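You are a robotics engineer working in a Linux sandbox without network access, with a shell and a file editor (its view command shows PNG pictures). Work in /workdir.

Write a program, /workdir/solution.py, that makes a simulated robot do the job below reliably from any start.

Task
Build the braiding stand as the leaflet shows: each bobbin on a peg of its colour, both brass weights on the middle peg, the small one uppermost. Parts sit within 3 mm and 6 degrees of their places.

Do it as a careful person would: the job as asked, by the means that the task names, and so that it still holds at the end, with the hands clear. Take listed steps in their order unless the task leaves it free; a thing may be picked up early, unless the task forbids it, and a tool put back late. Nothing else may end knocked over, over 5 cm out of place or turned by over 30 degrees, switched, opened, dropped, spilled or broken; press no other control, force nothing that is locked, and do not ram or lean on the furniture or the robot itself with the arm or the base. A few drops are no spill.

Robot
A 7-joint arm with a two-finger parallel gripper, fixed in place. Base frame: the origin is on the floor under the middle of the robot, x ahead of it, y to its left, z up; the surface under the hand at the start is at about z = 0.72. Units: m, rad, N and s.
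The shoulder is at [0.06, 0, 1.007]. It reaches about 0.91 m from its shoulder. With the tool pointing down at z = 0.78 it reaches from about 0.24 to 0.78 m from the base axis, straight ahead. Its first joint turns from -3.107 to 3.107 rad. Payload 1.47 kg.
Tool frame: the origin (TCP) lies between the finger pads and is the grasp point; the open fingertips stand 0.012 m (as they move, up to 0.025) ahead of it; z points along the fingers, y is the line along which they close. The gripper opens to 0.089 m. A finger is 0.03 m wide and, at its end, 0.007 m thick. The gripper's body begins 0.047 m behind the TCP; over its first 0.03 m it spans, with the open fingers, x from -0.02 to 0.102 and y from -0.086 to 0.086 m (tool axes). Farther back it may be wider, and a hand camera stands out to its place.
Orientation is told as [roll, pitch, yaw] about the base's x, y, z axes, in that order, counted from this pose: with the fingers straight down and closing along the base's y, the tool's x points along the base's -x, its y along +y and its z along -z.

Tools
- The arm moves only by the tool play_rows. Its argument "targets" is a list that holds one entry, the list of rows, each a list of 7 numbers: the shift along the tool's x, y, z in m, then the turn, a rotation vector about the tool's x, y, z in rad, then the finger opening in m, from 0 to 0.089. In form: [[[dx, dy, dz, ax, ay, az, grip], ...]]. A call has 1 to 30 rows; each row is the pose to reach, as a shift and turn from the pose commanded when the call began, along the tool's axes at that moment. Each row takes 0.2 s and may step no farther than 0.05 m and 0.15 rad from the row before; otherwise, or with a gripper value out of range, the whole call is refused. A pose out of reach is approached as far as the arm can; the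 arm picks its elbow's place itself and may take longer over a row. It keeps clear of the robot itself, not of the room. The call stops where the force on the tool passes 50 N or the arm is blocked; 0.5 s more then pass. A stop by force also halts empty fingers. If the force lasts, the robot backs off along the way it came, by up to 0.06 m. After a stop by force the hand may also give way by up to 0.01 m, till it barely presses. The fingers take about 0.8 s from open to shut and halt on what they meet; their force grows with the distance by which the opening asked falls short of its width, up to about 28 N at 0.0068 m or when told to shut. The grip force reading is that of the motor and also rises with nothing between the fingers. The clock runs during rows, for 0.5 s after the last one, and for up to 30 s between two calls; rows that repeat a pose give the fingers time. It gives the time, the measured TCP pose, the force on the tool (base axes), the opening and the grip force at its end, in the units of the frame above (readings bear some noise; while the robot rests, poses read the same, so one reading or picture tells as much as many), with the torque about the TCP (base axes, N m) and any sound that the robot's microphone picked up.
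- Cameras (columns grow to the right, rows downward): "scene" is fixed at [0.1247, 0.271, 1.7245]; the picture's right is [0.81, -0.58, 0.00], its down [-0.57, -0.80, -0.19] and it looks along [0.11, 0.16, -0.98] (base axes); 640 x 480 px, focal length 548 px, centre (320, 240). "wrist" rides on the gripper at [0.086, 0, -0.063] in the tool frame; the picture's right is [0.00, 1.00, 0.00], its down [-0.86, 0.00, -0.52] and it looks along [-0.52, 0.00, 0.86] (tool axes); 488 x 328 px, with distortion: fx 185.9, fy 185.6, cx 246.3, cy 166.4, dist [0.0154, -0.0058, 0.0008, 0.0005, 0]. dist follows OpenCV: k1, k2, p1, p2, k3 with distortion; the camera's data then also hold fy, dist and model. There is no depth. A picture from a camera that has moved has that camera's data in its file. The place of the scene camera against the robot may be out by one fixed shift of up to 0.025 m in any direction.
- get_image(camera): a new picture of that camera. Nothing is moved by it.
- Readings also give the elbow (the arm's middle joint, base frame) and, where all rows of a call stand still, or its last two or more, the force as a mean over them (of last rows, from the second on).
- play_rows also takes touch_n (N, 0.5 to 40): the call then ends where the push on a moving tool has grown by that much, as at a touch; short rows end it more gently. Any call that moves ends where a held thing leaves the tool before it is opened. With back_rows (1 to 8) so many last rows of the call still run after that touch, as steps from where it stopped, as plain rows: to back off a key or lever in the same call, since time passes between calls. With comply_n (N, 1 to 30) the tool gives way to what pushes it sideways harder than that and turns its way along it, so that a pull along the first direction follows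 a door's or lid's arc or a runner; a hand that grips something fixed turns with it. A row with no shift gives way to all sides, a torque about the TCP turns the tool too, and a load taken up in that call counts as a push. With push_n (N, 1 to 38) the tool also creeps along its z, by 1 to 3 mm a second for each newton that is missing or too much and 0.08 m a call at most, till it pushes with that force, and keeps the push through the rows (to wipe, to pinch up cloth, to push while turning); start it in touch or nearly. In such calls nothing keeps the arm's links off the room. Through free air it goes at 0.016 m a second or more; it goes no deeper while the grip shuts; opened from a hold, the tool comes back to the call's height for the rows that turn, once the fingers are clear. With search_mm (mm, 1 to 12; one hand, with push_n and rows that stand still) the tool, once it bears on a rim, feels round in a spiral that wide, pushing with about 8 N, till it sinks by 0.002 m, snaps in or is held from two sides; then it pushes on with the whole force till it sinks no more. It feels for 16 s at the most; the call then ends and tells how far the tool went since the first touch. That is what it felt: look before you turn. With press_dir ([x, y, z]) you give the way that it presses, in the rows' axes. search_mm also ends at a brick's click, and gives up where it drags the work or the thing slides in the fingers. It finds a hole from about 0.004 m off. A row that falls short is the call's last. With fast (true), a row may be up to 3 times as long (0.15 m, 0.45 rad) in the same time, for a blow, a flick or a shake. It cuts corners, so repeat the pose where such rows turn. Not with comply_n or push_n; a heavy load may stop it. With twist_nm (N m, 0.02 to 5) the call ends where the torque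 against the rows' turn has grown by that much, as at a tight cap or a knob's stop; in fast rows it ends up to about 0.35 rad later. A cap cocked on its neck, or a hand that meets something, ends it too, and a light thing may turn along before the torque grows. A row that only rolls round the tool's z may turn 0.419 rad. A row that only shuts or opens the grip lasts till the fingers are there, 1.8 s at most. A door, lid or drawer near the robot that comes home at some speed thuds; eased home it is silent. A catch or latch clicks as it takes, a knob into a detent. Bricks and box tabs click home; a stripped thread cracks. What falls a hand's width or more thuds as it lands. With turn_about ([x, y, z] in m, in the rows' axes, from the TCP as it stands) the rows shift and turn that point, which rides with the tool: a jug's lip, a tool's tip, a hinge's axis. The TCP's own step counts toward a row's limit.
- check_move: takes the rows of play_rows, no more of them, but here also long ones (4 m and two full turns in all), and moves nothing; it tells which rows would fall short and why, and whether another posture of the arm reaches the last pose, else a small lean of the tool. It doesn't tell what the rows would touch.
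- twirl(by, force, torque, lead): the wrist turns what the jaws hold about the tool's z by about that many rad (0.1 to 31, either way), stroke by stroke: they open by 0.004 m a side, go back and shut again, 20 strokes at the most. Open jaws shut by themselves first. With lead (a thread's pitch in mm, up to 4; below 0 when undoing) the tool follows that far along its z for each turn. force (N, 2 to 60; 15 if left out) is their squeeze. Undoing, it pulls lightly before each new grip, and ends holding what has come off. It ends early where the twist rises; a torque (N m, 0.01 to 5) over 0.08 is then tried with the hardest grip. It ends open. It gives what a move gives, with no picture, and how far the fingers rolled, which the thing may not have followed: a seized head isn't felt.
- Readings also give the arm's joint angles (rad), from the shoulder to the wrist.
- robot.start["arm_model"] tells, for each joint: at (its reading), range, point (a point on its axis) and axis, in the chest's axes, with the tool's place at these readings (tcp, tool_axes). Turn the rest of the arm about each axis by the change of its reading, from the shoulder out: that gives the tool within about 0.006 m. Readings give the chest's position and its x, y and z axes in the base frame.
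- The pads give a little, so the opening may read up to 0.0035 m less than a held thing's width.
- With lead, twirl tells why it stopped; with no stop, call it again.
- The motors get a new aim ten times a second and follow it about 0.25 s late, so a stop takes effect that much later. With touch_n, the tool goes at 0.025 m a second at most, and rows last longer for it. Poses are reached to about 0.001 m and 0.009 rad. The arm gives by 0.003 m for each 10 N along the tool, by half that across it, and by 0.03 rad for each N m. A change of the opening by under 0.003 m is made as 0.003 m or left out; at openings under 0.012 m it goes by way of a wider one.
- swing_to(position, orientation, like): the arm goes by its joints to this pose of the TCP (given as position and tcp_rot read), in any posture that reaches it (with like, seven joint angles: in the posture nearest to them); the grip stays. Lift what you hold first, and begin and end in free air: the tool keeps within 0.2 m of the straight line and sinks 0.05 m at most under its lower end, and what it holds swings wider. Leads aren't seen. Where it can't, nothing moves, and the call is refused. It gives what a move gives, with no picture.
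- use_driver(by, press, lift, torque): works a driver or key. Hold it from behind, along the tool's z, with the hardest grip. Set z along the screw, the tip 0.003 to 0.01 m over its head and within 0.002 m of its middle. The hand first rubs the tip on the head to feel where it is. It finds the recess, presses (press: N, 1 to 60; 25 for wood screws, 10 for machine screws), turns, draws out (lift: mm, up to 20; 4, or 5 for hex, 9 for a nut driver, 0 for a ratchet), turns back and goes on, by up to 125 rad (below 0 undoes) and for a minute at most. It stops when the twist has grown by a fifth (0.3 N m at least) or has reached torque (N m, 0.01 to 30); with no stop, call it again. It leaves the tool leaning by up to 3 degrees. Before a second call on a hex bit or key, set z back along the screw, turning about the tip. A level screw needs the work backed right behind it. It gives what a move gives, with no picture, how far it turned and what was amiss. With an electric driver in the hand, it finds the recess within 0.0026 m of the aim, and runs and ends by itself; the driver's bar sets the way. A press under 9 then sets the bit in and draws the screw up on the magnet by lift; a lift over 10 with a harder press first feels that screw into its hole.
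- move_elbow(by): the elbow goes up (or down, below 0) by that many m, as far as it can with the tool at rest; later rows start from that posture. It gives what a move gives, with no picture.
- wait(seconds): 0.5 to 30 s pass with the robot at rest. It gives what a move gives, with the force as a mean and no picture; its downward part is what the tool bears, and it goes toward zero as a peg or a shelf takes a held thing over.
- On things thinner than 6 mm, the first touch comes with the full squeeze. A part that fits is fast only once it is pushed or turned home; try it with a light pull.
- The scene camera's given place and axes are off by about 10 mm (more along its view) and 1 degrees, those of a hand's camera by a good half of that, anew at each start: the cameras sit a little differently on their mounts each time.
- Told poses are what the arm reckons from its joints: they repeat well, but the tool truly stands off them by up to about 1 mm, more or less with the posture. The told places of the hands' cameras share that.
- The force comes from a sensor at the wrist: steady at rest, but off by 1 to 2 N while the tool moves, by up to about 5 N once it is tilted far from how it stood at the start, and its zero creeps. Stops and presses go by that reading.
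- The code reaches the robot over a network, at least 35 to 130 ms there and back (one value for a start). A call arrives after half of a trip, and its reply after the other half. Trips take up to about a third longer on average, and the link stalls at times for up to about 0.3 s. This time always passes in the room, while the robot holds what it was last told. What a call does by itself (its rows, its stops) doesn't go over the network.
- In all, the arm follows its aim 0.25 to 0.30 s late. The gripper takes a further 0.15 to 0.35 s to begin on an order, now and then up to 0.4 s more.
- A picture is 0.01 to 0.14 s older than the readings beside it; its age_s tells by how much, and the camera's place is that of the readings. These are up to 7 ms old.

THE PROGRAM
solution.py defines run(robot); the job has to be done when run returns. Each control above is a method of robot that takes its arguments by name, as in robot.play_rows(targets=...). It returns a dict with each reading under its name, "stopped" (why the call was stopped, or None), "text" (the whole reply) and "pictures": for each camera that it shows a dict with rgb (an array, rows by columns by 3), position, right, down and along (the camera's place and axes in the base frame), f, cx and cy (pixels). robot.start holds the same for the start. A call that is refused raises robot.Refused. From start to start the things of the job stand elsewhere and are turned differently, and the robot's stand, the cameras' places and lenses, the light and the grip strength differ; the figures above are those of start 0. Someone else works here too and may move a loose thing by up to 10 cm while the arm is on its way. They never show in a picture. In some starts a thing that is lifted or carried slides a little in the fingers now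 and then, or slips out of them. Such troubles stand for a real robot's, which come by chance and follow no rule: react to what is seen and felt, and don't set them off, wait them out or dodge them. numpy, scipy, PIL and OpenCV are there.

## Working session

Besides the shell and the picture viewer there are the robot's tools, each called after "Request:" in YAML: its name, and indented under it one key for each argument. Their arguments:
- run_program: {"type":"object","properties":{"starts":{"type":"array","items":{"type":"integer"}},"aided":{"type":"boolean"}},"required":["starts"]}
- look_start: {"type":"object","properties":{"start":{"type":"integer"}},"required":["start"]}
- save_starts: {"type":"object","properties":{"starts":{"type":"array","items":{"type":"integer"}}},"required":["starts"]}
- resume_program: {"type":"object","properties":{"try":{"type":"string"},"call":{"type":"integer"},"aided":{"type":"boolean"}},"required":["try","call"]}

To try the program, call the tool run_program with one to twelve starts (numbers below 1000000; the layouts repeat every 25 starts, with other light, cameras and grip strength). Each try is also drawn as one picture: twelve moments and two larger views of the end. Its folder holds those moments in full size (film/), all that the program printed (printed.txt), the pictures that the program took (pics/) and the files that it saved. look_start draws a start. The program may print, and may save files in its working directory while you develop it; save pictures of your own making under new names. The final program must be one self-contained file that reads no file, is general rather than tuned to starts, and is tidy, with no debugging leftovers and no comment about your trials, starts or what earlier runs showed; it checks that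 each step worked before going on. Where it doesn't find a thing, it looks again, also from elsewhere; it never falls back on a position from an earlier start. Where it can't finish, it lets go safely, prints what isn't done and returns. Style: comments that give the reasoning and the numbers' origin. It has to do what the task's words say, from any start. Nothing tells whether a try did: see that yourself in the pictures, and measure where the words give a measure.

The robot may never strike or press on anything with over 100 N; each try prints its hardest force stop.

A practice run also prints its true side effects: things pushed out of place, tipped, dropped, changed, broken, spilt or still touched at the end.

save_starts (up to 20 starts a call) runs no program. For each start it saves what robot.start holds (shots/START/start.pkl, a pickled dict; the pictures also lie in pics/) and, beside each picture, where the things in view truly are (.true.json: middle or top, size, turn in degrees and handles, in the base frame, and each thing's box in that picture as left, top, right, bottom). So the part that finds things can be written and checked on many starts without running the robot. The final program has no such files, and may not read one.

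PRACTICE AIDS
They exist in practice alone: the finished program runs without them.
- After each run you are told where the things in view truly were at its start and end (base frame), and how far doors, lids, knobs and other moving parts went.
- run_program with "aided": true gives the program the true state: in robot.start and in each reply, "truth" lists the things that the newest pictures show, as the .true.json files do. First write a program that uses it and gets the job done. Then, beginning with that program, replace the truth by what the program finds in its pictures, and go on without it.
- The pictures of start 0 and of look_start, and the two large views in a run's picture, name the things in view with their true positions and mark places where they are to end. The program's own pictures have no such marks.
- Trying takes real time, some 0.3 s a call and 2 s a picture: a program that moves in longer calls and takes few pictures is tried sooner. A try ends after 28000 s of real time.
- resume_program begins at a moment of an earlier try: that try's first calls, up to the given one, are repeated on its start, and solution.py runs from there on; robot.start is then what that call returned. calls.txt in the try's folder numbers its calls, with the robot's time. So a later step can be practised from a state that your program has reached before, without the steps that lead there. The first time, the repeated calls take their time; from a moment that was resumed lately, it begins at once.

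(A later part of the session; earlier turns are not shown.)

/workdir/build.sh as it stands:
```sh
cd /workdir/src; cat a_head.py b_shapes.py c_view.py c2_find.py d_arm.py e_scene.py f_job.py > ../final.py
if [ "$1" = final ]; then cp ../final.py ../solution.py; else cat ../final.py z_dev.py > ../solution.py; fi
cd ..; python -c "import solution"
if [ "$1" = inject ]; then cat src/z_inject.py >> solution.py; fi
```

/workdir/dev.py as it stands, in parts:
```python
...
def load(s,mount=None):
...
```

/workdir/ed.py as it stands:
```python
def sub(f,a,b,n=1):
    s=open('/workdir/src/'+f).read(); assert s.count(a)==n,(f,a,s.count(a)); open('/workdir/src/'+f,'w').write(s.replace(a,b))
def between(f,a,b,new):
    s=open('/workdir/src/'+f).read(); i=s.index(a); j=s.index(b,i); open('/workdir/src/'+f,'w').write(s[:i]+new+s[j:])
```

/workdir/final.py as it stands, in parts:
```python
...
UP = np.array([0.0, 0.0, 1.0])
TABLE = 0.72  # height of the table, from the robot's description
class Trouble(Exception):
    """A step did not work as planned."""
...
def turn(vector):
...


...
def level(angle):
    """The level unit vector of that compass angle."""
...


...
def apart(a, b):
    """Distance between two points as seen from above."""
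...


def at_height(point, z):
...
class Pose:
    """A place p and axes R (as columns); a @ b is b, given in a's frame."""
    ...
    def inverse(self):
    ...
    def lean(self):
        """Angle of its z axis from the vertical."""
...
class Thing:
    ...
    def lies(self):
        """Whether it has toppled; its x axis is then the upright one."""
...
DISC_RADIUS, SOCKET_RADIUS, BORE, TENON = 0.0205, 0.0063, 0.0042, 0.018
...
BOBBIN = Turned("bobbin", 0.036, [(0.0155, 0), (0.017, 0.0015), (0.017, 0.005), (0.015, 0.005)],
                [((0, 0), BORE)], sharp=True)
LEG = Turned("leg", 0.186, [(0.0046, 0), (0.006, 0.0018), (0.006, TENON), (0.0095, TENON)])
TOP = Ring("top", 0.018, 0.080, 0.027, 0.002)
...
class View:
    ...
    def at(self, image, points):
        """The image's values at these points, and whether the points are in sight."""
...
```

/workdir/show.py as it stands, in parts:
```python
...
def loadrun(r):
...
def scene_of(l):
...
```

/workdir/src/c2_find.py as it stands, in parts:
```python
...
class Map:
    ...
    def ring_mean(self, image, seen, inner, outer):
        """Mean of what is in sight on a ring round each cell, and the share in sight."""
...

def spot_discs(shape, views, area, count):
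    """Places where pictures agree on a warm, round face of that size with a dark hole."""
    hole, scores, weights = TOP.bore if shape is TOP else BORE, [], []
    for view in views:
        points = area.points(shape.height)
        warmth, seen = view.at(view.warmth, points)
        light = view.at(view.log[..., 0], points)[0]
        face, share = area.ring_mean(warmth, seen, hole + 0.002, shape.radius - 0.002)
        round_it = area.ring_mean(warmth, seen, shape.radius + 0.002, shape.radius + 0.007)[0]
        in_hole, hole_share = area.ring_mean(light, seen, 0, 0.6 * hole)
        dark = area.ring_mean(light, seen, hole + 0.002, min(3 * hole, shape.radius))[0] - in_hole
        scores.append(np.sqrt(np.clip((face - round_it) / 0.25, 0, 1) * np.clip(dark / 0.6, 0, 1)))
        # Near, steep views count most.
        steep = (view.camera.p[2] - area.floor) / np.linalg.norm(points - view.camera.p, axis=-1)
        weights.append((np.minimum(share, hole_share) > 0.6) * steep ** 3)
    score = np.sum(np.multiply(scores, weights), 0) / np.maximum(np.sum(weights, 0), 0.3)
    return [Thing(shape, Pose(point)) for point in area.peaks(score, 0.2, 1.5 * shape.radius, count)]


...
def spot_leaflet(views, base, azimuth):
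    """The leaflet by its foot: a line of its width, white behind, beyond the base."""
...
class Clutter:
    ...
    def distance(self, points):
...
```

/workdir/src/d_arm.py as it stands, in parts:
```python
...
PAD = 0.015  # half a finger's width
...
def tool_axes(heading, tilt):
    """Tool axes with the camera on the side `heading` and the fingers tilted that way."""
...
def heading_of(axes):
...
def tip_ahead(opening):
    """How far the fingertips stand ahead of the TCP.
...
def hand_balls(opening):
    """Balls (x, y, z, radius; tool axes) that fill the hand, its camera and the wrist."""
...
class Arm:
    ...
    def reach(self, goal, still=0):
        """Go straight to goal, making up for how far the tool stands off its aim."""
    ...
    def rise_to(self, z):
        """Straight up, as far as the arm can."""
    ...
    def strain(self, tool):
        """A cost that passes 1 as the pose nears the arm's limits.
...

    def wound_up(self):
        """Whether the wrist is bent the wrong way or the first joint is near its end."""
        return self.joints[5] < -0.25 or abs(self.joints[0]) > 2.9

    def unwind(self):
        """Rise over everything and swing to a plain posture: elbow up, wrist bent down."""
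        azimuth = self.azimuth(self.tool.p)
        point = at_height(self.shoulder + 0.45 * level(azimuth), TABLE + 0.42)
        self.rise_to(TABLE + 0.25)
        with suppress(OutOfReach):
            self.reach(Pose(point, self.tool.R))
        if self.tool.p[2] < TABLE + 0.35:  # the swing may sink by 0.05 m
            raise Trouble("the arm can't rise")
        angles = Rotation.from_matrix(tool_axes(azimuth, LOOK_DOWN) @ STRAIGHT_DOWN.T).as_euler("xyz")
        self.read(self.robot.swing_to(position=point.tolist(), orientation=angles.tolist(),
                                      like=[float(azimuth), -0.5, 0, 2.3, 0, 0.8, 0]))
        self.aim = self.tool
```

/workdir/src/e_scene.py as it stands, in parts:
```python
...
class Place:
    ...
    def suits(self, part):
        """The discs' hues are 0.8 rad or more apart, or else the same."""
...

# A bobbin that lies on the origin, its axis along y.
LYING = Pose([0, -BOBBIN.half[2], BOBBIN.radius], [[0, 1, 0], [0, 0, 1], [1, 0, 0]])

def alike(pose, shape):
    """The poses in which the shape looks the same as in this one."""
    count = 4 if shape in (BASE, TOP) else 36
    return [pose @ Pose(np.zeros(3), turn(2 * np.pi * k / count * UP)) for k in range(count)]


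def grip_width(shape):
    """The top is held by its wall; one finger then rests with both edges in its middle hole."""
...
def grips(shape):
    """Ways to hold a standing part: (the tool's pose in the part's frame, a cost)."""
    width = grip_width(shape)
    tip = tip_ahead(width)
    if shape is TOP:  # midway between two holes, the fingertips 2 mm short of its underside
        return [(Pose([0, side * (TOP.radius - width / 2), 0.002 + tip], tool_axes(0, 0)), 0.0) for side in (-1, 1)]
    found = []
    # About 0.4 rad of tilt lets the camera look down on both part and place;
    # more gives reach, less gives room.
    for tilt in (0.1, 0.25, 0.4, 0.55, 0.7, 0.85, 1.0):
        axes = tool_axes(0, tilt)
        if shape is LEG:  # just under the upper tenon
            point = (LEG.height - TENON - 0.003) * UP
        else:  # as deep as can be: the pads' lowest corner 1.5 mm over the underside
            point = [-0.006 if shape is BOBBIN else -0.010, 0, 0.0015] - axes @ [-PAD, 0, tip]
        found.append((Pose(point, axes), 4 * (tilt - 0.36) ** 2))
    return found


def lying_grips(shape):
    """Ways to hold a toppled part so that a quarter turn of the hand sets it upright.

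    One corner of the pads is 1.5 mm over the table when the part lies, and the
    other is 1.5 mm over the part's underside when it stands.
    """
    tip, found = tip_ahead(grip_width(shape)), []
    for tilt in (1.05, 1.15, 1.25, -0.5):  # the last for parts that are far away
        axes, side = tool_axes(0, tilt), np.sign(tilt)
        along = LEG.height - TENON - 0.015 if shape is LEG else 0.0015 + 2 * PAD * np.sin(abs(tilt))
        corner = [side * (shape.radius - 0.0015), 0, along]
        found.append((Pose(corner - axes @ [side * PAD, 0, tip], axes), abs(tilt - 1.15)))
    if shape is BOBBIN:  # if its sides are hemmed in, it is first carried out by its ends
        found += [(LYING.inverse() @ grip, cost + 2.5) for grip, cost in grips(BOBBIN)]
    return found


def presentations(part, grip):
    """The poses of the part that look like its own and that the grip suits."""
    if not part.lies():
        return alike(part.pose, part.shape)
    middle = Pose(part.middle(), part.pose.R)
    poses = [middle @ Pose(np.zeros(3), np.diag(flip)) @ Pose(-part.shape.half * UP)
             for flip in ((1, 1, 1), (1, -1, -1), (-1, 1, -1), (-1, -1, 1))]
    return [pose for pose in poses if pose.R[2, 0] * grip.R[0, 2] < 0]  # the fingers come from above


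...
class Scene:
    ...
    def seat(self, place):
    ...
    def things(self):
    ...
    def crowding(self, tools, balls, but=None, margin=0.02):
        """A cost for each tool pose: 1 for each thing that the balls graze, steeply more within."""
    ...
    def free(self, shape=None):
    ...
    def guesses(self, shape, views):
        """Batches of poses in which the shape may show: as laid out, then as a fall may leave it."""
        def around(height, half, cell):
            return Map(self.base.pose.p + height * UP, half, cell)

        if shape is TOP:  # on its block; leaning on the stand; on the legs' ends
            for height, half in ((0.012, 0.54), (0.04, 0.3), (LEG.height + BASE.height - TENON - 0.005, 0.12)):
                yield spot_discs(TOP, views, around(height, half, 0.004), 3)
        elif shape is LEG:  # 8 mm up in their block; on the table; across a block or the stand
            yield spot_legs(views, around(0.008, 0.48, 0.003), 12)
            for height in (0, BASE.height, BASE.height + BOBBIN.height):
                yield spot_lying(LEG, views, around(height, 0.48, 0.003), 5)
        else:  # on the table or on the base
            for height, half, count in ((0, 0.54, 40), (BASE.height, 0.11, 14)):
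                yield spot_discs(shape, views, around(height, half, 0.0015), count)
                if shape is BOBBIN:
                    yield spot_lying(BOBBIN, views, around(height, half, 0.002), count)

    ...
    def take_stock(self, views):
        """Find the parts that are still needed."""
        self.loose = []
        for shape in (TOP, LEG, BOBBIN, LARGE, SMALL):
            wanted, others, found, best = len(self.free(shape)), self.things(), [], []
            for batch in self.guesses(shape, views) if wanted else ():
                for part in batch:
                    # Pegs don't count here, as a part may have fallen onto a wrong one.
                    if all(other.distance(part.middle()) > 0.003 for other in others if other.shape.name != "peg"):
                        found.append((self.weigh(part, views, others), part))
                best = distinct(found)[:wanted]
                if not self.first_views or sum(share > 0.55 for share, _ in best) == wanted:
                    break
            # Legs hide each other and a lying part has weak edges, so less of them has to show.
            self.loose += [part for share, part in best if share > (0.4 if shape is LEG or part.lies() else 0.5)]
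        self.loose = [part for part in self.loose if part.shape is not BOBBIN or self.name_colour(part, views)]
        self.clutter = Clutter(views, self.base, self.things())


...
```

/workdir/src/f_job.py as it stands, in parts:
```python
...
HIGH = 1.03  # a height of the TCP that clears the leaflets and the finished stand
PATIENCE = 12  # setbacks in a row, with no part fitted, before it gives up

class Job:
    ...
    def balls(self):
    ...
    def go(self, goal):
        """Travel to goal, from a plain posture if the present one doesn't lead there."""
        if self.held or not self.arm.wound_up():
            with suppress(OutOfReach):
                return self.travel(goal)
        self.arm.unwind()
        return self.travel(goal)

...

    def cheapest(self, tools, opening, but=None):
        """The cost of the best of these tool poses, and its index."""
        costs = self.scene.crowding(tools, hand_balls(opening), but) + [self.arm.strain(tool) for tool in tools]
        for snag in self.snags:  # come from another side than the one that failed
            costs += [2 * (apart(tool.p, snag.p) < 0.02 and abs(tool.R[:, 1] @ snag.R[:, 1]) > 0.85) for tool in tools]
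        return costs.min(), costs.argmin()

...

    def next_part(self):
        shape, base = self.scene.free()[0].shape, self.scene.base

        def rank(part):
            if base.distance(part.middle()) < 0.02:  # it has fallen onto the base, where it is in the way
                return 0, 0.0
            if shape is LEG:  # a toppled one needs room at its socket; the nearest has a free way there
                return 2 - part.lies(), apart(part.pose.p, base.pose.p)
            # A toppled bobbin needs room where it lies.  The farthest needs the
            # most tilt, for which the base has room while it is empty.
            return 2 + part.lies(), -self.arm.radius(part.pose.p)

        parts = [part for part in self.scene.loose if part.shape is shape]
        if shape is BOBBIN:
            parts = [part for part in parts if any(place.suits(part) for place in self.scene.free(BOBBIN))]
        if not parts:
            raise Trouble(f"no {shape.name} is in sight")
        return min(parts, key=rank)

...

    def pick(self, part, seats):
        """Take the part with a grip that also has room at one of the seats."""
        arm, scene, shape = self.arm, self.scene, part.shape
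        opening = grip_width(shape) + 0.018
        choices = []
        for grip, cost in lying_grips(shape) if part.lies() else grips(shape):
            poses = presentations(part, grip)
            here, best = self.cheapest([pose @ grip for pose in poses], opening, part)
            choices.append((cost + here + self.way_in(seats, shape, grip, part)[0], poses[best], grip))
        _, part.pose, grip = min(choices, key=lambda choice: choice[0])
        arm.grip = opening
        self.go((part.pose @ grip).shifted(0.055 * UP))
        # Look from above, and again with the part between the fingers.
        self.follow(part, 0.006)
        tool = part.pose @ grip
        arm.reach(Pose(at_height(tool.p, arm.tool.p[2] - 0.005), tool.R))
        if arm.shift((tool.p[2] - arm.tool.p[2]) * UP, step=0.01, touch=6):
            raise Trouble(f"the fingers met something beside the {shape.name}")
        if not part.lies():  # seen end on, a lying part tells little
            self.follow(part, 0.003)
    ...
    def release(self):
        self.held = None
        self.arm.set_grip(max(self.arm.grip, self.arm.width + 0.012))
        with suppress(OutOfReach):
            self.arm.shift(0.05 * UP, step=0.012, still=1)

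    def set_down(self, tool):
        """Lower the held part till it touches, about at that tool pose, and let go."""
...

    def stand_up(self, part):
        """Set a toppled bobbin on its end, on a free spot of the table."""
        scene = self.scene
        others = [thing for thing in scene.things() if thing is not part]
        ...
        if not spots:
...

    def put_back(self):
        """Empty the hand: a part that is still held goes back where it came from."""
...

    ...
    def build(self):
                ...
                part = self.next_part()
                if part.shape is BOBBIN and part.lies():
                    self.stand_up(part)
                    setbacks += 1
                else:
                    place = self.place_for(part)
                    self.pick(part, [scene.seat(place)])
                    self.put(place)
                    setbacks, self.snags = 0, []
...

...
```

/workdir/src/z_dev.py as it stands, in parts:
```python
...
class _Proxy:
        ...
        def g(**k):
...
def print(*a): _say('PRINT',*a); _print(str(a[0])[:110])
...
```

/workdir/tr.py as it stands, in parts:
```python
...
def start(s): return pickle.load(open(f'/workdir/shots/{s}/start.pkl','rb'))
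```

View /workdir/v/a.jpg

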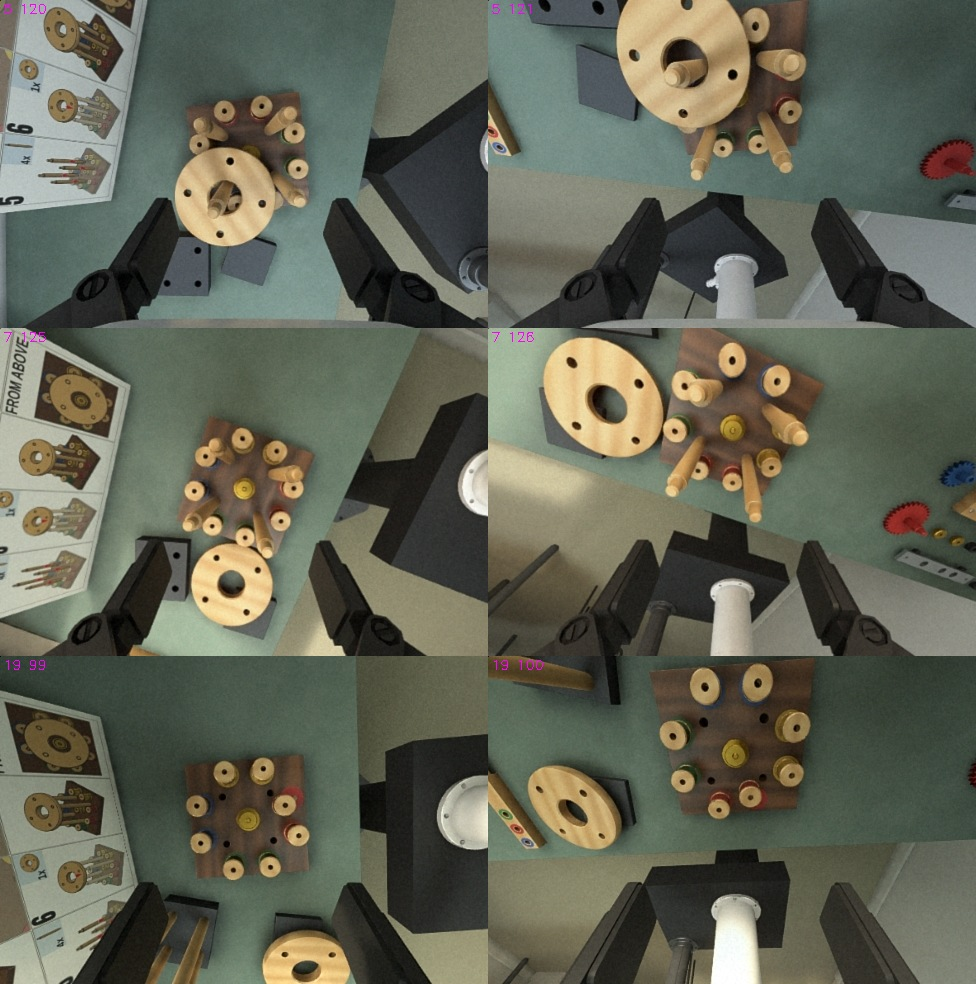

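```bash
cd /workdir && python - <<'E'
from ed import *
between('c2_find.py','def spot_discs','        # Near, steep','''def spot_discs(shape, views, area, count):
    """Places where pictures agree on a round face of that size with a dark hole.

    The face is warmer than the table, and paler than the base.
    """
    hole, scores, weights = TOP.bore if shape is TOP else BORE, [], []
    for view in views:
        points = area.points(shape.height)
        light, seen = view.at(view.log[..., 0], points)
        cue = view.at(view.warmth, points)[0] / 0.25 if area.floor < TABLE + 0.02 else light / 0.6
        face, share = area.ring_mean(cue, seen, hole + 0.002, shape.radius - 0.002)
        round_it = area.ring_mean(cue, seen, shape.radius + 0.002, shape.radius + 0.007)[0]
        in_hole, hole_share = area.ring_mean(light, seen, 0, 0.6 * hole)
        dark = area.ring_mean(light, seen, hole + 0.002, min(3 * hole, shape.radius))[0] - in_hole
        scores.append(np.sqrt(np.clip(face - round_it, 0, 1) * np.clip(dark / 0.6, 0, 1)))
''')
between('e_scene.py','        if shape is TOP:  # on its block','        elif shape is LEG','''        if shape is TOP:  # on its block; leaning on the stand; on the bobbins; on the legs' ends
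            for height, half in ((0.012, 0.54), (0.04, 0.3), (0.06, 0.2), (0.187, 0.12)):
                yield spot_discs(TOP, views, around(height, half, 0.004), 3)
''')
sub('e_scene.py','''                    # Pegs don't count here, as a part may have fallen onto a wrong one.
                    if all(other.distance(part.middle()) > 0.003 for other in others if other.shape.name != "peg"):
''','''                    # No part lies within another, but it may have fallen over a peg, and the top over a leg.
                    if shape is TOP or all(other.distance(part.middle()) > 0.003
                                           for other in others if other.shape.name != "peg"):
''')
between('e_scene.py','# A bobbin that lies on','def alike','')
between('e_scene.py','    if shape is BOBBIN:  # if its sides','def presentations','''    return found


def lying(shape):
    """The pose of such a part that lies on the origin, its axis along x."""
    return Pose([-shape.half[2], 0, shape.radius], [[0, 0, 1], [0, -1, 0], [1, 0, 0]])


def carrying_grips(shape):
    """Ways to hold a toppled part that is to stay lying: anywhere along it, or a bobbin by its ends."""
    tip, found = tip_ahead(grip_width(shape)), []
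    for along, tilt in itertools.product((-1, -0.5, 0, 0.5, 1), (-0.35, 0, 0.35)):
        axes = tool_axes(0, tilt)
        depth = (shape.radius - 0.0015 - PAD * np.sin(abs(tilt))) / np.cos(tilt)  # of the tips, past its axis
        middle = [along * (0.06 if shape is LEG else 0.02), 0, shape.radius]
        found.append((Pose(middle - (tip - depth) * axes[:, 2], axes), 0.2 * abs(along) + 0.3 * abs(tilt - 0.35)))
    if shape is BOBBIN:
        found += [(Pose(np.zeros(3), turn(np.pi / 2 * UP)) @ grip, cost) for grip, cost in grips(BOBBIN)]
    return [(lying(shape).inverse() @ grip, cost) for grip, cost in found]


''')
sub('e_scene.py','def lying_grips','def righting_grips')
between('d_arm.py','    def wound_up','        angles = Rot','''    def wound_up(self):
        """Whether the wrist is bent the wrong way, or the shoulder has drifted round towards the column."""
        return self.joints[5] < -0.25 or abs(self.joints[0] - self.azimuth(self.tool.p)) > 2.0

    def unwind(self, hang):
        """Rise and swing to a plain posture, elbow up; what is held hangs that far under the TCP."""
        azimuth = self.azimuth(self.tool.p)
        clear = TABLE + 0.26 + hang  # the stand's 0.2 m, and the swing may sink by 0.05 m
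        point = at_height(self.shoulder + 0.45 * level(azimuth), clear + 0.1)
        self.rise_to(clear + 0.01)
        with suppress(OutOfReach):
            self.reach(Pose(point, self.tool.R))
        if self.tool.p[2] < clear:
            raise Trouble("the arm can't rise")
''')
sub('f_job.py','''        self.arm.unwind()
''','''        self.arm.unwind(hang=LEG.height if self.held and self.held.shape is LEG else 0.03)
''')
between('f_job.py','    def cheapest','    def next_part','''    def cheapest(self, tools, balls, but=None):
        """The cost of the best of these tool poses, and its index."""
        costs = self.scene.crowding(tools, balls, but) + [self.arm.strain(tool) for tool in tools]
        for snag in self.snags:  # come from another side than the one that failed
            costs += [2 * (apart(tool.p, snag.p) < 0.01 and abs(tool.R[:, 1] @ snag.R[:, 1]) > 0.85) for tool in tools]
        return costs.min(), costs.argmin()

    def way_in(self, seats, shape, grip, but=None):
        """The cost and the tool pose of the best way to bring a part, held like that, to one of the seats."""
        tools = [pose @ grip for seat in seats for pose in alike(seat, shape)]
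        cost, best = self.cheapest(tools, hand_balls(grip_width(shape) + LET_GO), but)
        return cost, tools[best]

    def best_grip(self, part, choices, seats=()):
        """The cost, the part's pose and the grip of the best choice, which also has room at one of the seats."""
        found = []
        for grip, cost in choices:
            poses = presentations(part, grip)
            here, best = self.cheapest([pose @ grip for pose in poses], hand_balls(grip_width(part.shape) + GAPE), part)
            there = self.way_in(seats, part.shape, grip, part)[0] if seats else 0.0
            found.append((cost + here + there, poses[best], grip))
        return min(found, key=lambda choice: choice[0])

    def hemmed_in(self, part):
        """Whether a toppled part is much harder to take for setting it upright than for carrying it."""
        righting, carrying = (self.best_grip(part, ways(part.shape))[0] for ways in (righting_grips, carrying_grips))
        return righting > carrying + 0.6

    def place_for(self, part):
        """The farthest that suits it, which then doesn't stand in the way of the next."""
        places = [place for place in self.scene.free(part.shape) if place.suits(part)]
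        if part.lies():  # the hand will come from the side, so room counts most
            choices = righting_grips(part.shape)
            return min(places, key=lambda place: self.best_grip(part, choices, [self.scene.seat(place)])[0])
        return max(places, key=lambda place: apart(self.scene.seat(place).p, part.pose.p))

''')
between('f_job.py','    def pick(self','        self.go((part.pose @ grip)','''    def pick(self, part, choices, seats=()):
        arm, scene, shape = self.arm, self.scene, part.shape
        _, part.pose, grip = self.best_grip(part, choices, seats)
        arm.grip = grip_width(shape) + GAPE
''')
sub('f_job.py','self.arm.width + 0.012))','self.arm.width + LET_GO))')
sub('f_job.py','''PATIENCE = ''','''GAPE, LET_GO = 0.018, 0.012  # how much wider than a part the fingers open to take it, and to leave it
PATIENCE = ''')
between('f_job.py','    def stand_up','    def put_back','''    def set_out(self, part):
        """Bring a toppled part to a free spot of the table: on its end, or still lying if it is hemmed in."""
        scene, shape = self.scene, part.shape
        others = [thing for thing in scene.things() if thing is not part]
        spots = [Pose(point) for point in scene.vacated + [at_height(part.middle(), TABLE)]
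                 if min(other.distance(point + 0.01 * UP) for other in others) > 0.035]
        if not spots:
            raise Trouble(f"there is no room to set the {shape.name} down")
        if self.hemmed_in(part):
            self.pick(part, carrying_grips(shape))
            rest = lying(shape)
        else:
            self.pick(part, righting_grips(shape), spots)
            rest = Pose(np.zeros(3))
        tools = [pose @ rest @ self.held.pose.inverse() for spot in spots for pose in alike(spot, shape)]
        tool = tools[self.cheapest(tools, self.balls())[1]]
        part = replace(part, pose=tool @ self.held.pose)
        self.set_down(tool)
        scene.loose.append(part)

''')
sub('f_job.py','''                if part.shape is BOBBIN and part.lies():
                    self.stand_up(part)
''','''                # A bobbin held from the side has no room among the others; a leg has.
                if part.lies() and (part.shape is BOBBIN or self.hemmed_in(part)):
                    self.set_out(part)
''')
sub('f_job.py','''                    self.pick(part, [scene.seat(place)])
''','''                    self.pick(part, (righting_grips if part.lies() else grips)(part.shape), [scene.seat(place)])
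''')
E
sh build.sh inject; cat > t33.py <<'E'
from surv import *
class R: start=pickle.load(open('shots/0/start.pkl','rb'))
for r,n in (('018_start11',11),('018_start23',11),('018_start39',8),('017_start22',9),('016_start10',8),('016_start14',9)):
    L,V=loadrun(r); j=Job(R)
    i=[i for i,l in enumerate(L) if l['tag'].startswith('look<follow') and any(t.lies() and apart(t.middle(),l['p'])<.08 for t in scene_of(l).loose)][-1]
    j.scene=scene_of(L[i]); j.scene.leaflet=spot_leaflet(V[1:10],j.scene.base,j.arm.azimuth(j.scene.base.pose.p)); p=[t for t in j.scene.loose if t.lies()][0]
    a=j.best_grip(p,righting_grips(p.shape)); b=j.best_grip(p,carrying_grips(p.shape)); g=lying(p.shape)@b[2]
    print(r,round(a[0],2),round(b[0],2),np.round(g.p*1e3),round(heading_of(g.R),2),round(np.pi-g.lean(),2))
for r,n in (('018_start19',9),('018_start5',14)):
    L,V=loadrun(r); i=[i for i,l in enumerate(L) if l['tag'].startswith('look<survey') and sum(l['filled'])==n][0]
    sc=scene_of(L[i+3]); sc.first_views=V[1:10]; t=time.time(); sc.take_stock(V[i-6:i+3]); print(r,[(t.shape.name,t.middle().round(3)) for t in sc.loose if t.shape is not LEG],time.time()-t)
E
python t33.py
```

```text
018_start11 19.59 0.24 [52.  0. 30.] 0.0 0.35
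018_start23 14.36 0.01 [-8.  0. 30.] 0.0 0.35
018_start39 0.76 0.33 [-25.   0.  30.] 0.0 0.35
017_start22 0.07 0.12 [-5.  0. 30.] 0.0 0.35
016_start10 5.15 0.51 [20.  0. 26.] 0.0 0.0
016_start14 0.05 0.05 [ 0.  2. 29.] 1.57 0.25Traceback (most recent call last):
  File "/workdir/t33.py", line 11, in <module>
    sc=scene_of(L[i+3]); sc.first_views=V[1:10]; t=time.time(); sc.take_stock(V[i-6:i+3]); print(r,[(t.shape.name,t.middle().round(3)) for t in sc.loose if t.shape is not LEG],time.time()-t)
                                                                ~~~~~~~~~~~~~^^^^^^^^^^^^
  File "<string>", line 1031, in take_stock
  File "<string>", line 983, in name_colour
  File "<string>", line 984, in <lambda>
  File "<string>", line 57, in angle_between
    raise ValueError("At least one array has zero dimension")
ValueError: At least one array has zero dimension
```

```bash
cd /workdir && sed -i 's/return righting > carrying + 0.6/return righting > carrying + 0.3/' src/f_job.py && sh build.sh inject && sed -i 's/sc.first_views=V\[1:10\];/sc.first_views=V[1:10]; [setattr(p,"colour",UP) for p in sc.places];/' t33.py && python t33.py | tail -2
```

```text
018_start19 [('top', array([0.364, 0.269, 0.743])), ('bobbin', array([ 0.388, -0.042,  0.762]))] 15.649754285812378
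018_start5 [('top', array([0.314, 0.459, 0.79 ]))] 5.272552251815796
```

Request:
run_program:
  starts: [11,23,39,19,2,13]
  aided: true

```text
start 11: the program ran to its end; ended at 739 s after 377 calls; force stops 0; side effects: none; picture: runs/019_start11/film.png
truly, at the start (base frame, m): braiding stand base middle [0.463, 0.36, 0.747], turned -129.0 degrees; large counterweight middle [0.673, 0.249, 0.726], turned 85.0 degrees; small counterweight middle [0.348, 0.232, 0.726], turned -130.0 degrees; red braiding bobbin middle [0.704, 0.322, 0.738], turned -30.0 degrees; red braiding bobbin middle [0.615, 0.031, 0.738], turned 63.0 degrees; yellow braiding bobbin middle [0.477, 0.01, 0.738], turned 165.0 degrees; yellow braiding bobbin middle [0.769, 0.183, 0.738], turned 4.0 degrees; blue braiding bobbin middle [0.453, 0.096, 0.738], turned 84.0 degrees; blue braiding bobbin middle [0.492, 0.164, 0.738], turned 23.0 degrees; green braiding bobbin middle [0.559, 0.238, 0.738], turned -112.0 degrees; green braiding bobbin middle [0.696, 0.109, 0.738], turned 40.0 degrees; braiding stand leg middle [0.297, 0.62, 0.821], turned -53.0 degrees; braiding stand leg middle [0.345, 0.655, 0.821], turned -53.0 degrees; braiding stand leg middle [0.338, 0.565, 0.821], turned -53.0 degrees; braiding stand leg middle [0.386, 0.601, 0.821], turned -53.0 degrees; braiding stand top middle [0.233, 0.468, 0.743], turned 48.0 degrees
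truly, at the end (base frame, m): braiding stand base middle [0.441, 0.34, 0.747], turned -130.0 degrees; large counterweight middle [0.441, 0.34, 0.75], turned 93.0 degrees; small counterweight middle [0.441, 0.34, 0.763], turned -29.0 degrees; red braiding bobbin middle [0.362, 0.367, 0.762], turned 29.0 degrees; red braiding bobbin middle [0.401, 0.414, 0.762], turned 103.0 degrees; yellow braiding bobbin middle [0.414, 0.261, 0.762], turned 115.0 degrees; yellow braiding bobbin middle [0.368, 0.3, 0.762], turned -6.0 degrees; blue braiding bobbin middle [0.481, 0.267, 0.762], turned 154.0 degrees; blue braiding bobbin middle [0.52, 0.313, 0.762], turned 14.0 degrees; green braiding bobbin middle [0.514, 0.381, 0.762], turned -104.0 degrees; green braiding bobbin middle [0.468, 0.419, 0.762], turned 18.0 degrees; braiding stand leg middle [0.297, 0.62, 0.821], turned -53.0 degrees; braiding stand leg middle [0.345, 0.655, 0.821], turned -53.0 degrees; braiding stand leg middle [0.446, 0.281, 0.819], turned -73.0 degrees; braiding stand leg middle [0.675, 0.249, 0.729], turned -70.0 degrees; braiding stand top middle [0.233, 0.468, 0.743], turned 48.0 degrees
Looking again: INJECTED drop
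Looking again: the base is not where it was
Looking again: INJECTED drop
Looking again: the leg is not where it was
Not fitted: 3 x leg, 1 x top

start 23: the program ran to its end; ended at 708 s after 367 calls; force stops 0; side effects: none; picture: runs/019_start23/film.png
truly, at the start (base frame, m): braiding stand base middle [0.301, 0.412, 0.747], turned -45.0 degrees; large counterweight middle [0.37, 0.157, 0.726], turned 171.0 degrees; small counterweight middle [0.398, 0.566, 0.726], turned 13.0 degrees; red braiding bobbin middle [0.431, 0.092, 0.738], turned 42.0 degrees; red braiding bobbin middle [0.422, 0.205, 0.738], turned 78.0 degrees; yellow braiding bobbin middle [0.587, 0.181, 0.738], turned 163.0 degrees; yellow braiding bobbin middle [0.521, 0.202, 0.738], turned 78.0 degrees; blue braiding bobbin middle [0.48, 0.315, 0.738], turned -126.0 degrees; blue braiding bobbin middle [0.353, 0.249, 0.738], turned -46.0 degrees; green braiding bobbin middle [0.29, 0.2, 0.738], turned 146.0 degrees; green braiding bobbin middle [0.558, 0.33, 0.738], turned 87.0 degrees; braiding stand leg middle [0.147, 0.661, 0.821], turned -50.0 degrees; braiding stand leg middle [0.193, 0.7, 0.821], turned -50.0 degrees; braiding stand leg middle [0.191, 0.609, 0.821], turned -50.0 degrees; braiding stand leg middle [0.237, 0.648, 0.821], turned -50.0 degrees; braiding stand top middle [0.012, 0.517, 0.743], turned 96.0 degrees
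truly, at the end (base frame, m): braiding stand base middle [0.284, 0.386, 0.747], turned -44.0 degrees; large counterweight middle [0.284, 0.386, 0.75], turned 106.0 degrees; small counterweight middle [0.284, 0.386, 0.763], turned -22.0 degrees; red braiding bobbin middle [0.252, 0.309, 0.762], turned -67.0 degrees; red braiding bobbin middle [0.209, 0.352, 0.762], turned -146.0 degrees; yellow braiding bobbin middle [0.32, 0.311, 0.762], turned -76.0 degrees; yellow braiding bobbin middle [0.361, 0.354, 0.762], turned 142.0 degrees; blue braiding bobbin middle [0.36, 0.422, 0.762], turned 141.0 degrees; blue braiding bobbin middle [0.317, 0.463, 0.762], turned -60.0 degrees; green braiding bobbin middle [0.25, 0.462, 0.762], turned 63.0 degrees; braiding stand leg middle [0.147, 0.661, 0.821], turned -50.0 degrees; braiding stand leg middle [0.193, 0.7, 0.821], turned -50.0 degrees; braiding stand leg middle [0.286, 0.327, 0.819], turned -74.0 degrees; braiding stand leg middle [0.558, 0.328, 0.729], turned 100.0 degrees; braiding stand top middle [0.012, 0.517, 0.743], turned 96.0 degrees; leaflet middle [0.557, 0.612, 0.853], turned -47.0 degrees
Looking again: INJECTED drop
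Looking again: stopped in row 4: the held thing left the tool
Looking again: INJECTED drop
Looking again: the leg is not where it was
Not fitted: 3 x leg, 1 x top

start 39: the program ran to its end; ended at 786 s after 421 calls; force stops 0; side effects: none; picture: runs/019_start39/film.png
truly, at the start (base frame, m): braiding stand base middle [0.367, 0.368, 0.747], turned -49.0 degrees; large counterweight middle [0.192, 0.286, 0.726], turned 111.0 degrees; small counterweight middle [0.455, 0.23, 0.726], turned 85.0 degrees; red braiding bobbin middle [0.434, 0.146, 0.738], turned 171.0 degrees; red braiding bobbin middle [0.327, 0.178, 0.738], turned -148.0 degrees; yellow braiding bobbin middle [0.643, 0.118, 0.738], turned -92.0 degrees; yellow braiding bobbin middle [0.491, 0.474, 0.738], turned 83.0 degrees; blue braiding bobbin middle [0.595, 0.345, 0.738], turned -136.0 degrees; blue braiding bobbin middle [0.529, 0.241, 0.738], turned 11.0 degrees; green braiding bobbin middle [0.549, 0.048, 0.738], turned 116.0 degrees; green braiding bobbin middle [0.511, -0.025, 0.738], turned -1.0 degrees; braiding stand leg middle [0.261, 0.575, 0.821], turned -48.0 degrees; braiding stand leg middle [0.305, 0.616, 0.821], turned -48.0 degrees; braiding stand leg middle [0.306, 0.525, 0.821], turned -48.0 degrees; braiding stand leg middle [0.351, 0.565, 0.821], turned -48.0 degrees; braiding stand top middle [0.148, 0.511, 0.743], turned -136.0 degrees
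truly, at the end (base frame, m): braiding stand base middle [0.345, 0.343, 0.747], turned -49.0 degrees; red braiding bobbin middle [0.267, 0.313, 0.762], turned -58.0 degrees; red braiding bobbin middle [0.307, 0.269, 0.762], turned 84.0 degrees; yellow braiding bobbin middle [0.419, 0.304, 0.762], turned -62.0 degrees; yellow braiding bobbin middle [0.375, 0.265, 0.762], turned 45.0 degrees; blue braiding bobbin middle [0.384, 0.417, 0.762], turned -165.0 degrees; blue braiding bobbin middle [0.424, 0.372, 0.762], turned 123.0 degrees; green braiding bobbin middle [0.317, 0.421, 0.762], turned 87.0 degrees; braiding stand leg middle [0.286, 0.346, 0.819], turned -77.0 degrees; braiding stand leg middle [0.349, 0.402, 0.819], turned -76.0 degrees; braiding stand leg middle [0.342, 0.283, 0.819], turned -66.0 degrees; braiding stand leg middle [0.405, 0.339, 0.819], turned -131.0 degrees; braiding stand top middle [0.345, 0.343, 0.903], turned 132.0 degrees; rest block middle [0.16, 0.479, 0.727], turned -46.0 degrees; leg block middle [0.306, 0.57, 0.733], turned -48.0 degrees; leaflet middle [0.606, 0.591, 0.853], turned -44.0 degrees
Looking again: INJECTED drop
Looking again: the base is not where it was
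Looking again: INJECTED drop
Looking again: INJECTED drop
The stand is built.

start 19: the program ran to its end; ended at 1073 s after 485 calls; force stops 0; side effects: none; picture: runs/019_start19/film.png
truly, at the start (base frame, m): braiding stand base middle [0.48, -0.025, 0.747], turned -90.0 degrees; large counterweight middle [0.31, -0.144, 0.726], turned 164.0 degrees; small counterweight middle [0.405, 0.118, 0.726], turned 161.0 degrees; red braiding bobbin middle [0.309, -0.417, 0.738], turned -110.0 degrees; red braiding bobbin middle [0.388, -0.331, 0.738], turned -53.0 degrees; yellow braiding bobbin middle [0.425, -0.183, 0.738], turned 112.0 degrees; yellow braiding bobbin middle [0.621, -0.331, 0.738], turned -83.0 degrees; blue braiding bobbin middle [0.287, 0.005, 0.738], turned 114.0 degrees; blue braiding bobbin middle [0.484, -0.209, 0.738], turned 8.0 degrees; green braiding bobbin middle [0.599, -0.172, 0.738], turned 67.0 degrees; green braiding bobbin middle [0.459, -0.268, 0.738], turned -7.0 degrees; braiding stand leg middle [0.562, 0.226, 0.821], turned -105.0 degrees; braiding stand leg middle [0.62, 0.211, 0.821], turned -105.0 degrees; braiding stand leg middle [0.545, 0.161, 0.821], turned -105.0 degrees; braiding stand leg middle [0.603, 0.145, 0.821], turned -105.0 degrees; braiding stand top middle [0.364, 0.269, 0.743], turned 176.0 degrees
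truly, at the end (base frame, m): braiding stand base middle [0.452, -0.024, 0.747], turned -91.0 degrees; large counterweight middle [0.451, -0.024, 0.75], turned -177.0 degrees; small counterweight middle [0.452, -0.024, 0.763], turned -81.0 degrees; red braiding bobbin middle [0.374, -0.053, 0.762], turned 46.0 degrees; red braiding bobbin middle [0.375, 0.007, 0.762], turned 116.0 degrees; yellow braiding bobbin middle [0.481, -0.103, 0.762], turned -155.0 degrees; yellow braiding bobbin middle [0.421, -0.102, 0.762], turned -93.0 degrees; blue braiding bobbin middle [0.529, -0.056, 0.762], turned -107.0 degrees; blue braiding bobbin middle [0.531, 0.004, 0.762], turned -34.0 degrees; green braiding bobbin middle [0.423, 0.054, 0.762], turned 175.0 degrees; green braiding bobbin middle [0.483, 0.053, 0.762], turned 52.0 degrees; braiding stand leg middle [0.493, -0.067, 0.819], turned -136.0 degrees; braiding stand leg middle [0.41, 0.018, 0.819], turned -136.0 degrees; braiding stand leg middle [0.409, -0.066, 0.819], turned -135.0 degrees; braiding stand leg middle [0.668, 0.003, 0.73], turned 4.0 degrees; braiding stand top middle [0.364, 0.269, 0.743], turned 176.0 degrees
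Looking again: INJECTED drop
Looking again: the base is not where it was
Looking again: INJECTED drop
Looking again: no leg is in sight
Looking again: the fingers didn't close on the leg
Looking again: no leg is in sight
Looking again: the fingers didn't close on the leg
Looking again: the fingers didn't close on the leg
Not fitted: 1 x leg, 1 x top

start 2: the program ran to its end; ended at 1404 s after 554 calls; force stops 0; side effects: none; picture: runs/019_start2/film.png
truly, at the start (base frame, m): braiding stand base middle [0.48, -0.017, 0.747], turned -87.0 degrees; large counterweight middle [0.316, 0.067, 0.726], turned 1.0 degrees; small counterweight middle [0.329, -0.144, 0.726], turned -129.0 degrees; red braiding bobbin middle [0.305, -0.35, 0.738], turned 127.0 degrees; red braiding bobbin middle [0.465, -0.316, 0.738], turned -72.0 degrees; yellow braiding bobbin middle [0.538, -0.231, 0.738], turned 164.0 degrees; yellow braiding bobbin middle [0.557, -0.353, 0.738], turned 60.0 degrees; blue braiding bobbin middle [0.308, -0.021, 0.738], turned 9.0 degrees; blue braiding bobbin middle [0.383, -0.29, 0.738], turned 70.0 degrees; green braiding bobbin middle [0.429, -0.197, 0.738], turned -145.0 degrees; green braiding bobbin middle [0.324, -0.228, 0.738], turned 174.0 degrees; braiding stand leg middle [0.476, 0.249, 0.821], turned -80.0 degrees; braiding stand leg middle [0.535, 0.259, 0.821], turned -80.0 degrees; braiding stand leg middle [0.487, 0.182, 0.821], turned -80.0 degrees; braiding stand leg middle [0.547, 0.192, 0.821], turned -80.0 degrees; braiding stand top middle [0.289, 0.252, 0.741], turned 16.0 degrees
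truly, at the end (base frame, m): braiding stand base middle [0.449, -0.016, 0.747], turned -88.0 degrees; large counterweight middle [0.449, -0.016, 0.75], turned 13.0 degrees; small counterweight middle [0.449, -0.016, 0.763], turned 155.0 degrees; red braiding bobbin middle [0.373, -0.05, 0.762], turned 170.0 degrees; red braiding bobbin middle [0.371, 0.01, 0.762], turned -120.0 degrees; yellow braiding bobbin middle [0.483, -0.093, 0.762], turned 7.0 degrees; yellow braiding bobbin middle [0.423, -0.095, 0.762], turned 64.0 degrees; blue braiding bobbin middle [0.528, -0.043, 0.762], turned -49.0 degrees; blue braiding bobbin middle [0.526, 0.017, 0.762], turned 122.0 degrees; green braiding bobbin middle [0.476, 0.063, 0.762], turned -93.0 degrees; green braiding bobbin middle [0.416, 0.06, 0.762], turned -34.0 degrees; braiding stand leg middle [0.493, -0.056, 0.819], turned -118.0 degrees; braiding stand leg middle [0.406, 0.024, 0.819], turned -128.0 degrees; braiding stand leg middle [0.41, -0.06, 0.819], turned -118.0 degrees; braiding stand leg middle [0.627, 0.07, 0.729], turned 177.0 degrees; braiding stand top middle [0.289, 0.252, 0.741], turned 16.0 degrees
Looking again: stopped in row 6: the held thing left the tool
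Looking again: INJECTED drop
Looking again: the fingers met something beside the bobbin
Looking again: INJECTED drop
Looking again: no leg is in sight
Looking again: no leg is in sight
Looking again: no leg is in sight
Looking again: no leg is in sight
Looking again: no leg is in sight
Not fitted: 1 x leg, 1 x top

start 13: the program ran to its end; ended at 871 s after 444 calls; force stops 0; side effects: none; picture: runs/019_start13/film.png
truly, at the start (base frame, m): braiding stand base middle [0.467, -0.055, 0.747], turned -87.0 degrees; large counterweight middle [0.277, 0.061, 0.726], turned 173.0 degrees; small counterweight middle [0.258, -0.06, 0.726], turned 172.0 degrees; red braiding bobbin middle [0.433, -0.37, 0.738], turned 150.0 degrees; red braiding bobbin middle [0.324, -0.082, 0.738], turned 8.0 degrees; yellow braiding bobbin middle [0.586, -0.292, 0.738], turned -47.0 degrees; yellow braiding bobbin middle [0.57, -0.215, 0.738], turned -136.0 degrees; blue braiding bobbin middle [0.667, -0.383, 0.738], turned 5.0 degrees; blue braiding bobbin middle [0.428, -0.217, 0.738], turned -174.0 degrees; green braiding bobbin middle [0.367, -0.27, 0.738], turned -117.0 degrees; green braiding bobbin middle [0.327, -0.398, 0.738], turned 91.0 degrees; braiding stand leg middle [0.557, 0.202, 0.821], turned -110.0 degrees; braiding stand leg middle [0.613, 0.182, 0.821], turned -110.0 degrees; braiding stand leg middle [0.534, 0.139, 0.821], turned -110.0 degrees; braiding stand leg middle [0.59, 0.118, 0.821], turned -110.0 degrees; braiding stand top middle [0.38, 0.225, 0.743], turned -85.0 degrees
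truly, at the end (base frame, m): braiding stand base middle [0.439, -0.052, 0.747], turned -86.0 degrees; red braiding bobbin middle [0.36, -0.028, 0.762], turned -166.0 degrees; red braiding bobbin middle [0.363, -0.087, 0.762], turned 122.0 degrees; yellow braiding bobbin middle [0.415, -0.132, 0.762], turned -52.0 degrees; blue braiding bobbin middle [0.515, -0.018, 0.762], turned -12.0 degrees; blue braiding bobbin middle [0.519, -0.078, 0.762], turned -171.0 degrees; green braiding bobbin middle [0.404, 0.023, 0.762], turned -73.0 degrees; green braiding bobbin middle [0.464, 0.027, 0.762], turned 155.0 degrees; braiding stand leg middle [0.484, -0.092, 0.819], turned -126.0 degrees; braiding stand leg middle [0.394, -0.013, 0.819], turned -166.0 degrees; braiding stand leg middle [0.4, -0.097, 0.819], turned -146.0 degrees; braiding stand leg middle [0.478, -0.008, 0.819], turned 63.0 degrees; braiding stand top middle [0.439, -0.052, 0.903], turned -176.0 degrees; rest block middle [0.392, 0.194, 0.727], turned -99.0 degrees; leg block middle [0.573, 0.16, 0.733], turned -110.0 degrees; leaflet middle [0.803, -0.097, 0.853], turned -96.0 degrees
Looking again: INJECTED drop
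Looking again: the base is not where it was
Looking again: the fingers met something beside the bobbin
Looking again: INJECTED drop
Looking again: INJECTED drop
The stand is built.
```

```bash
cd /workdir && ls && wc -l src/* && cat build.sh
```

```text
arm0.py
arm1.py
build.sh
cal.pkl
cal0.pkl
dev.py
ed.py
final.py
geo.pkl
geo.py
mont.py
pics
rep.sh
runs
shots
show.py
solution.py
src
src_v1
src_v2
start0
surv.py
t1.py
t10.py
t11.py
t12.py
t13.py
t14.py
t15.py
t16.py
t17.py
t18.py
t19.py
t2.py
t20.py
t21.py
t22.py
t23.py
t24.py
t25.py
t26.py
t27.py
t28.py
t29.py
t3.py
t30.py
t31.py
t32.py
t33.py
t4.py
t5.py
t6.py
t7.py
t8.py
t9.py
tops.pkl
tr.py
v
vis0.py
   98 src/a_head.py
  155 src/b_shapes.py
  194 src/c2_find.py
  159 src/c_view.py
   26 src/collect.py
  194 src/d_arm.py
  267 src/e_scene.py
  414 src/f_job.py
   63 src/z_dev.py
   22 src/z_inject.py
 1592 total
cd /workdir/src; cat a_head.py b_shapes.py c_view.py c2_find.py d_arm.py e_scene.py f_job.py > ../final.py
if [ "$1" = final ]; then cp ../final.py ../solution.py; else cat ../final.py z_dev.py > ../solution.py; fi
cd ..; python -c "import solution"
if [ "$1" = inject ]; then cat src/z_inject.py >> solution.py; fi
```

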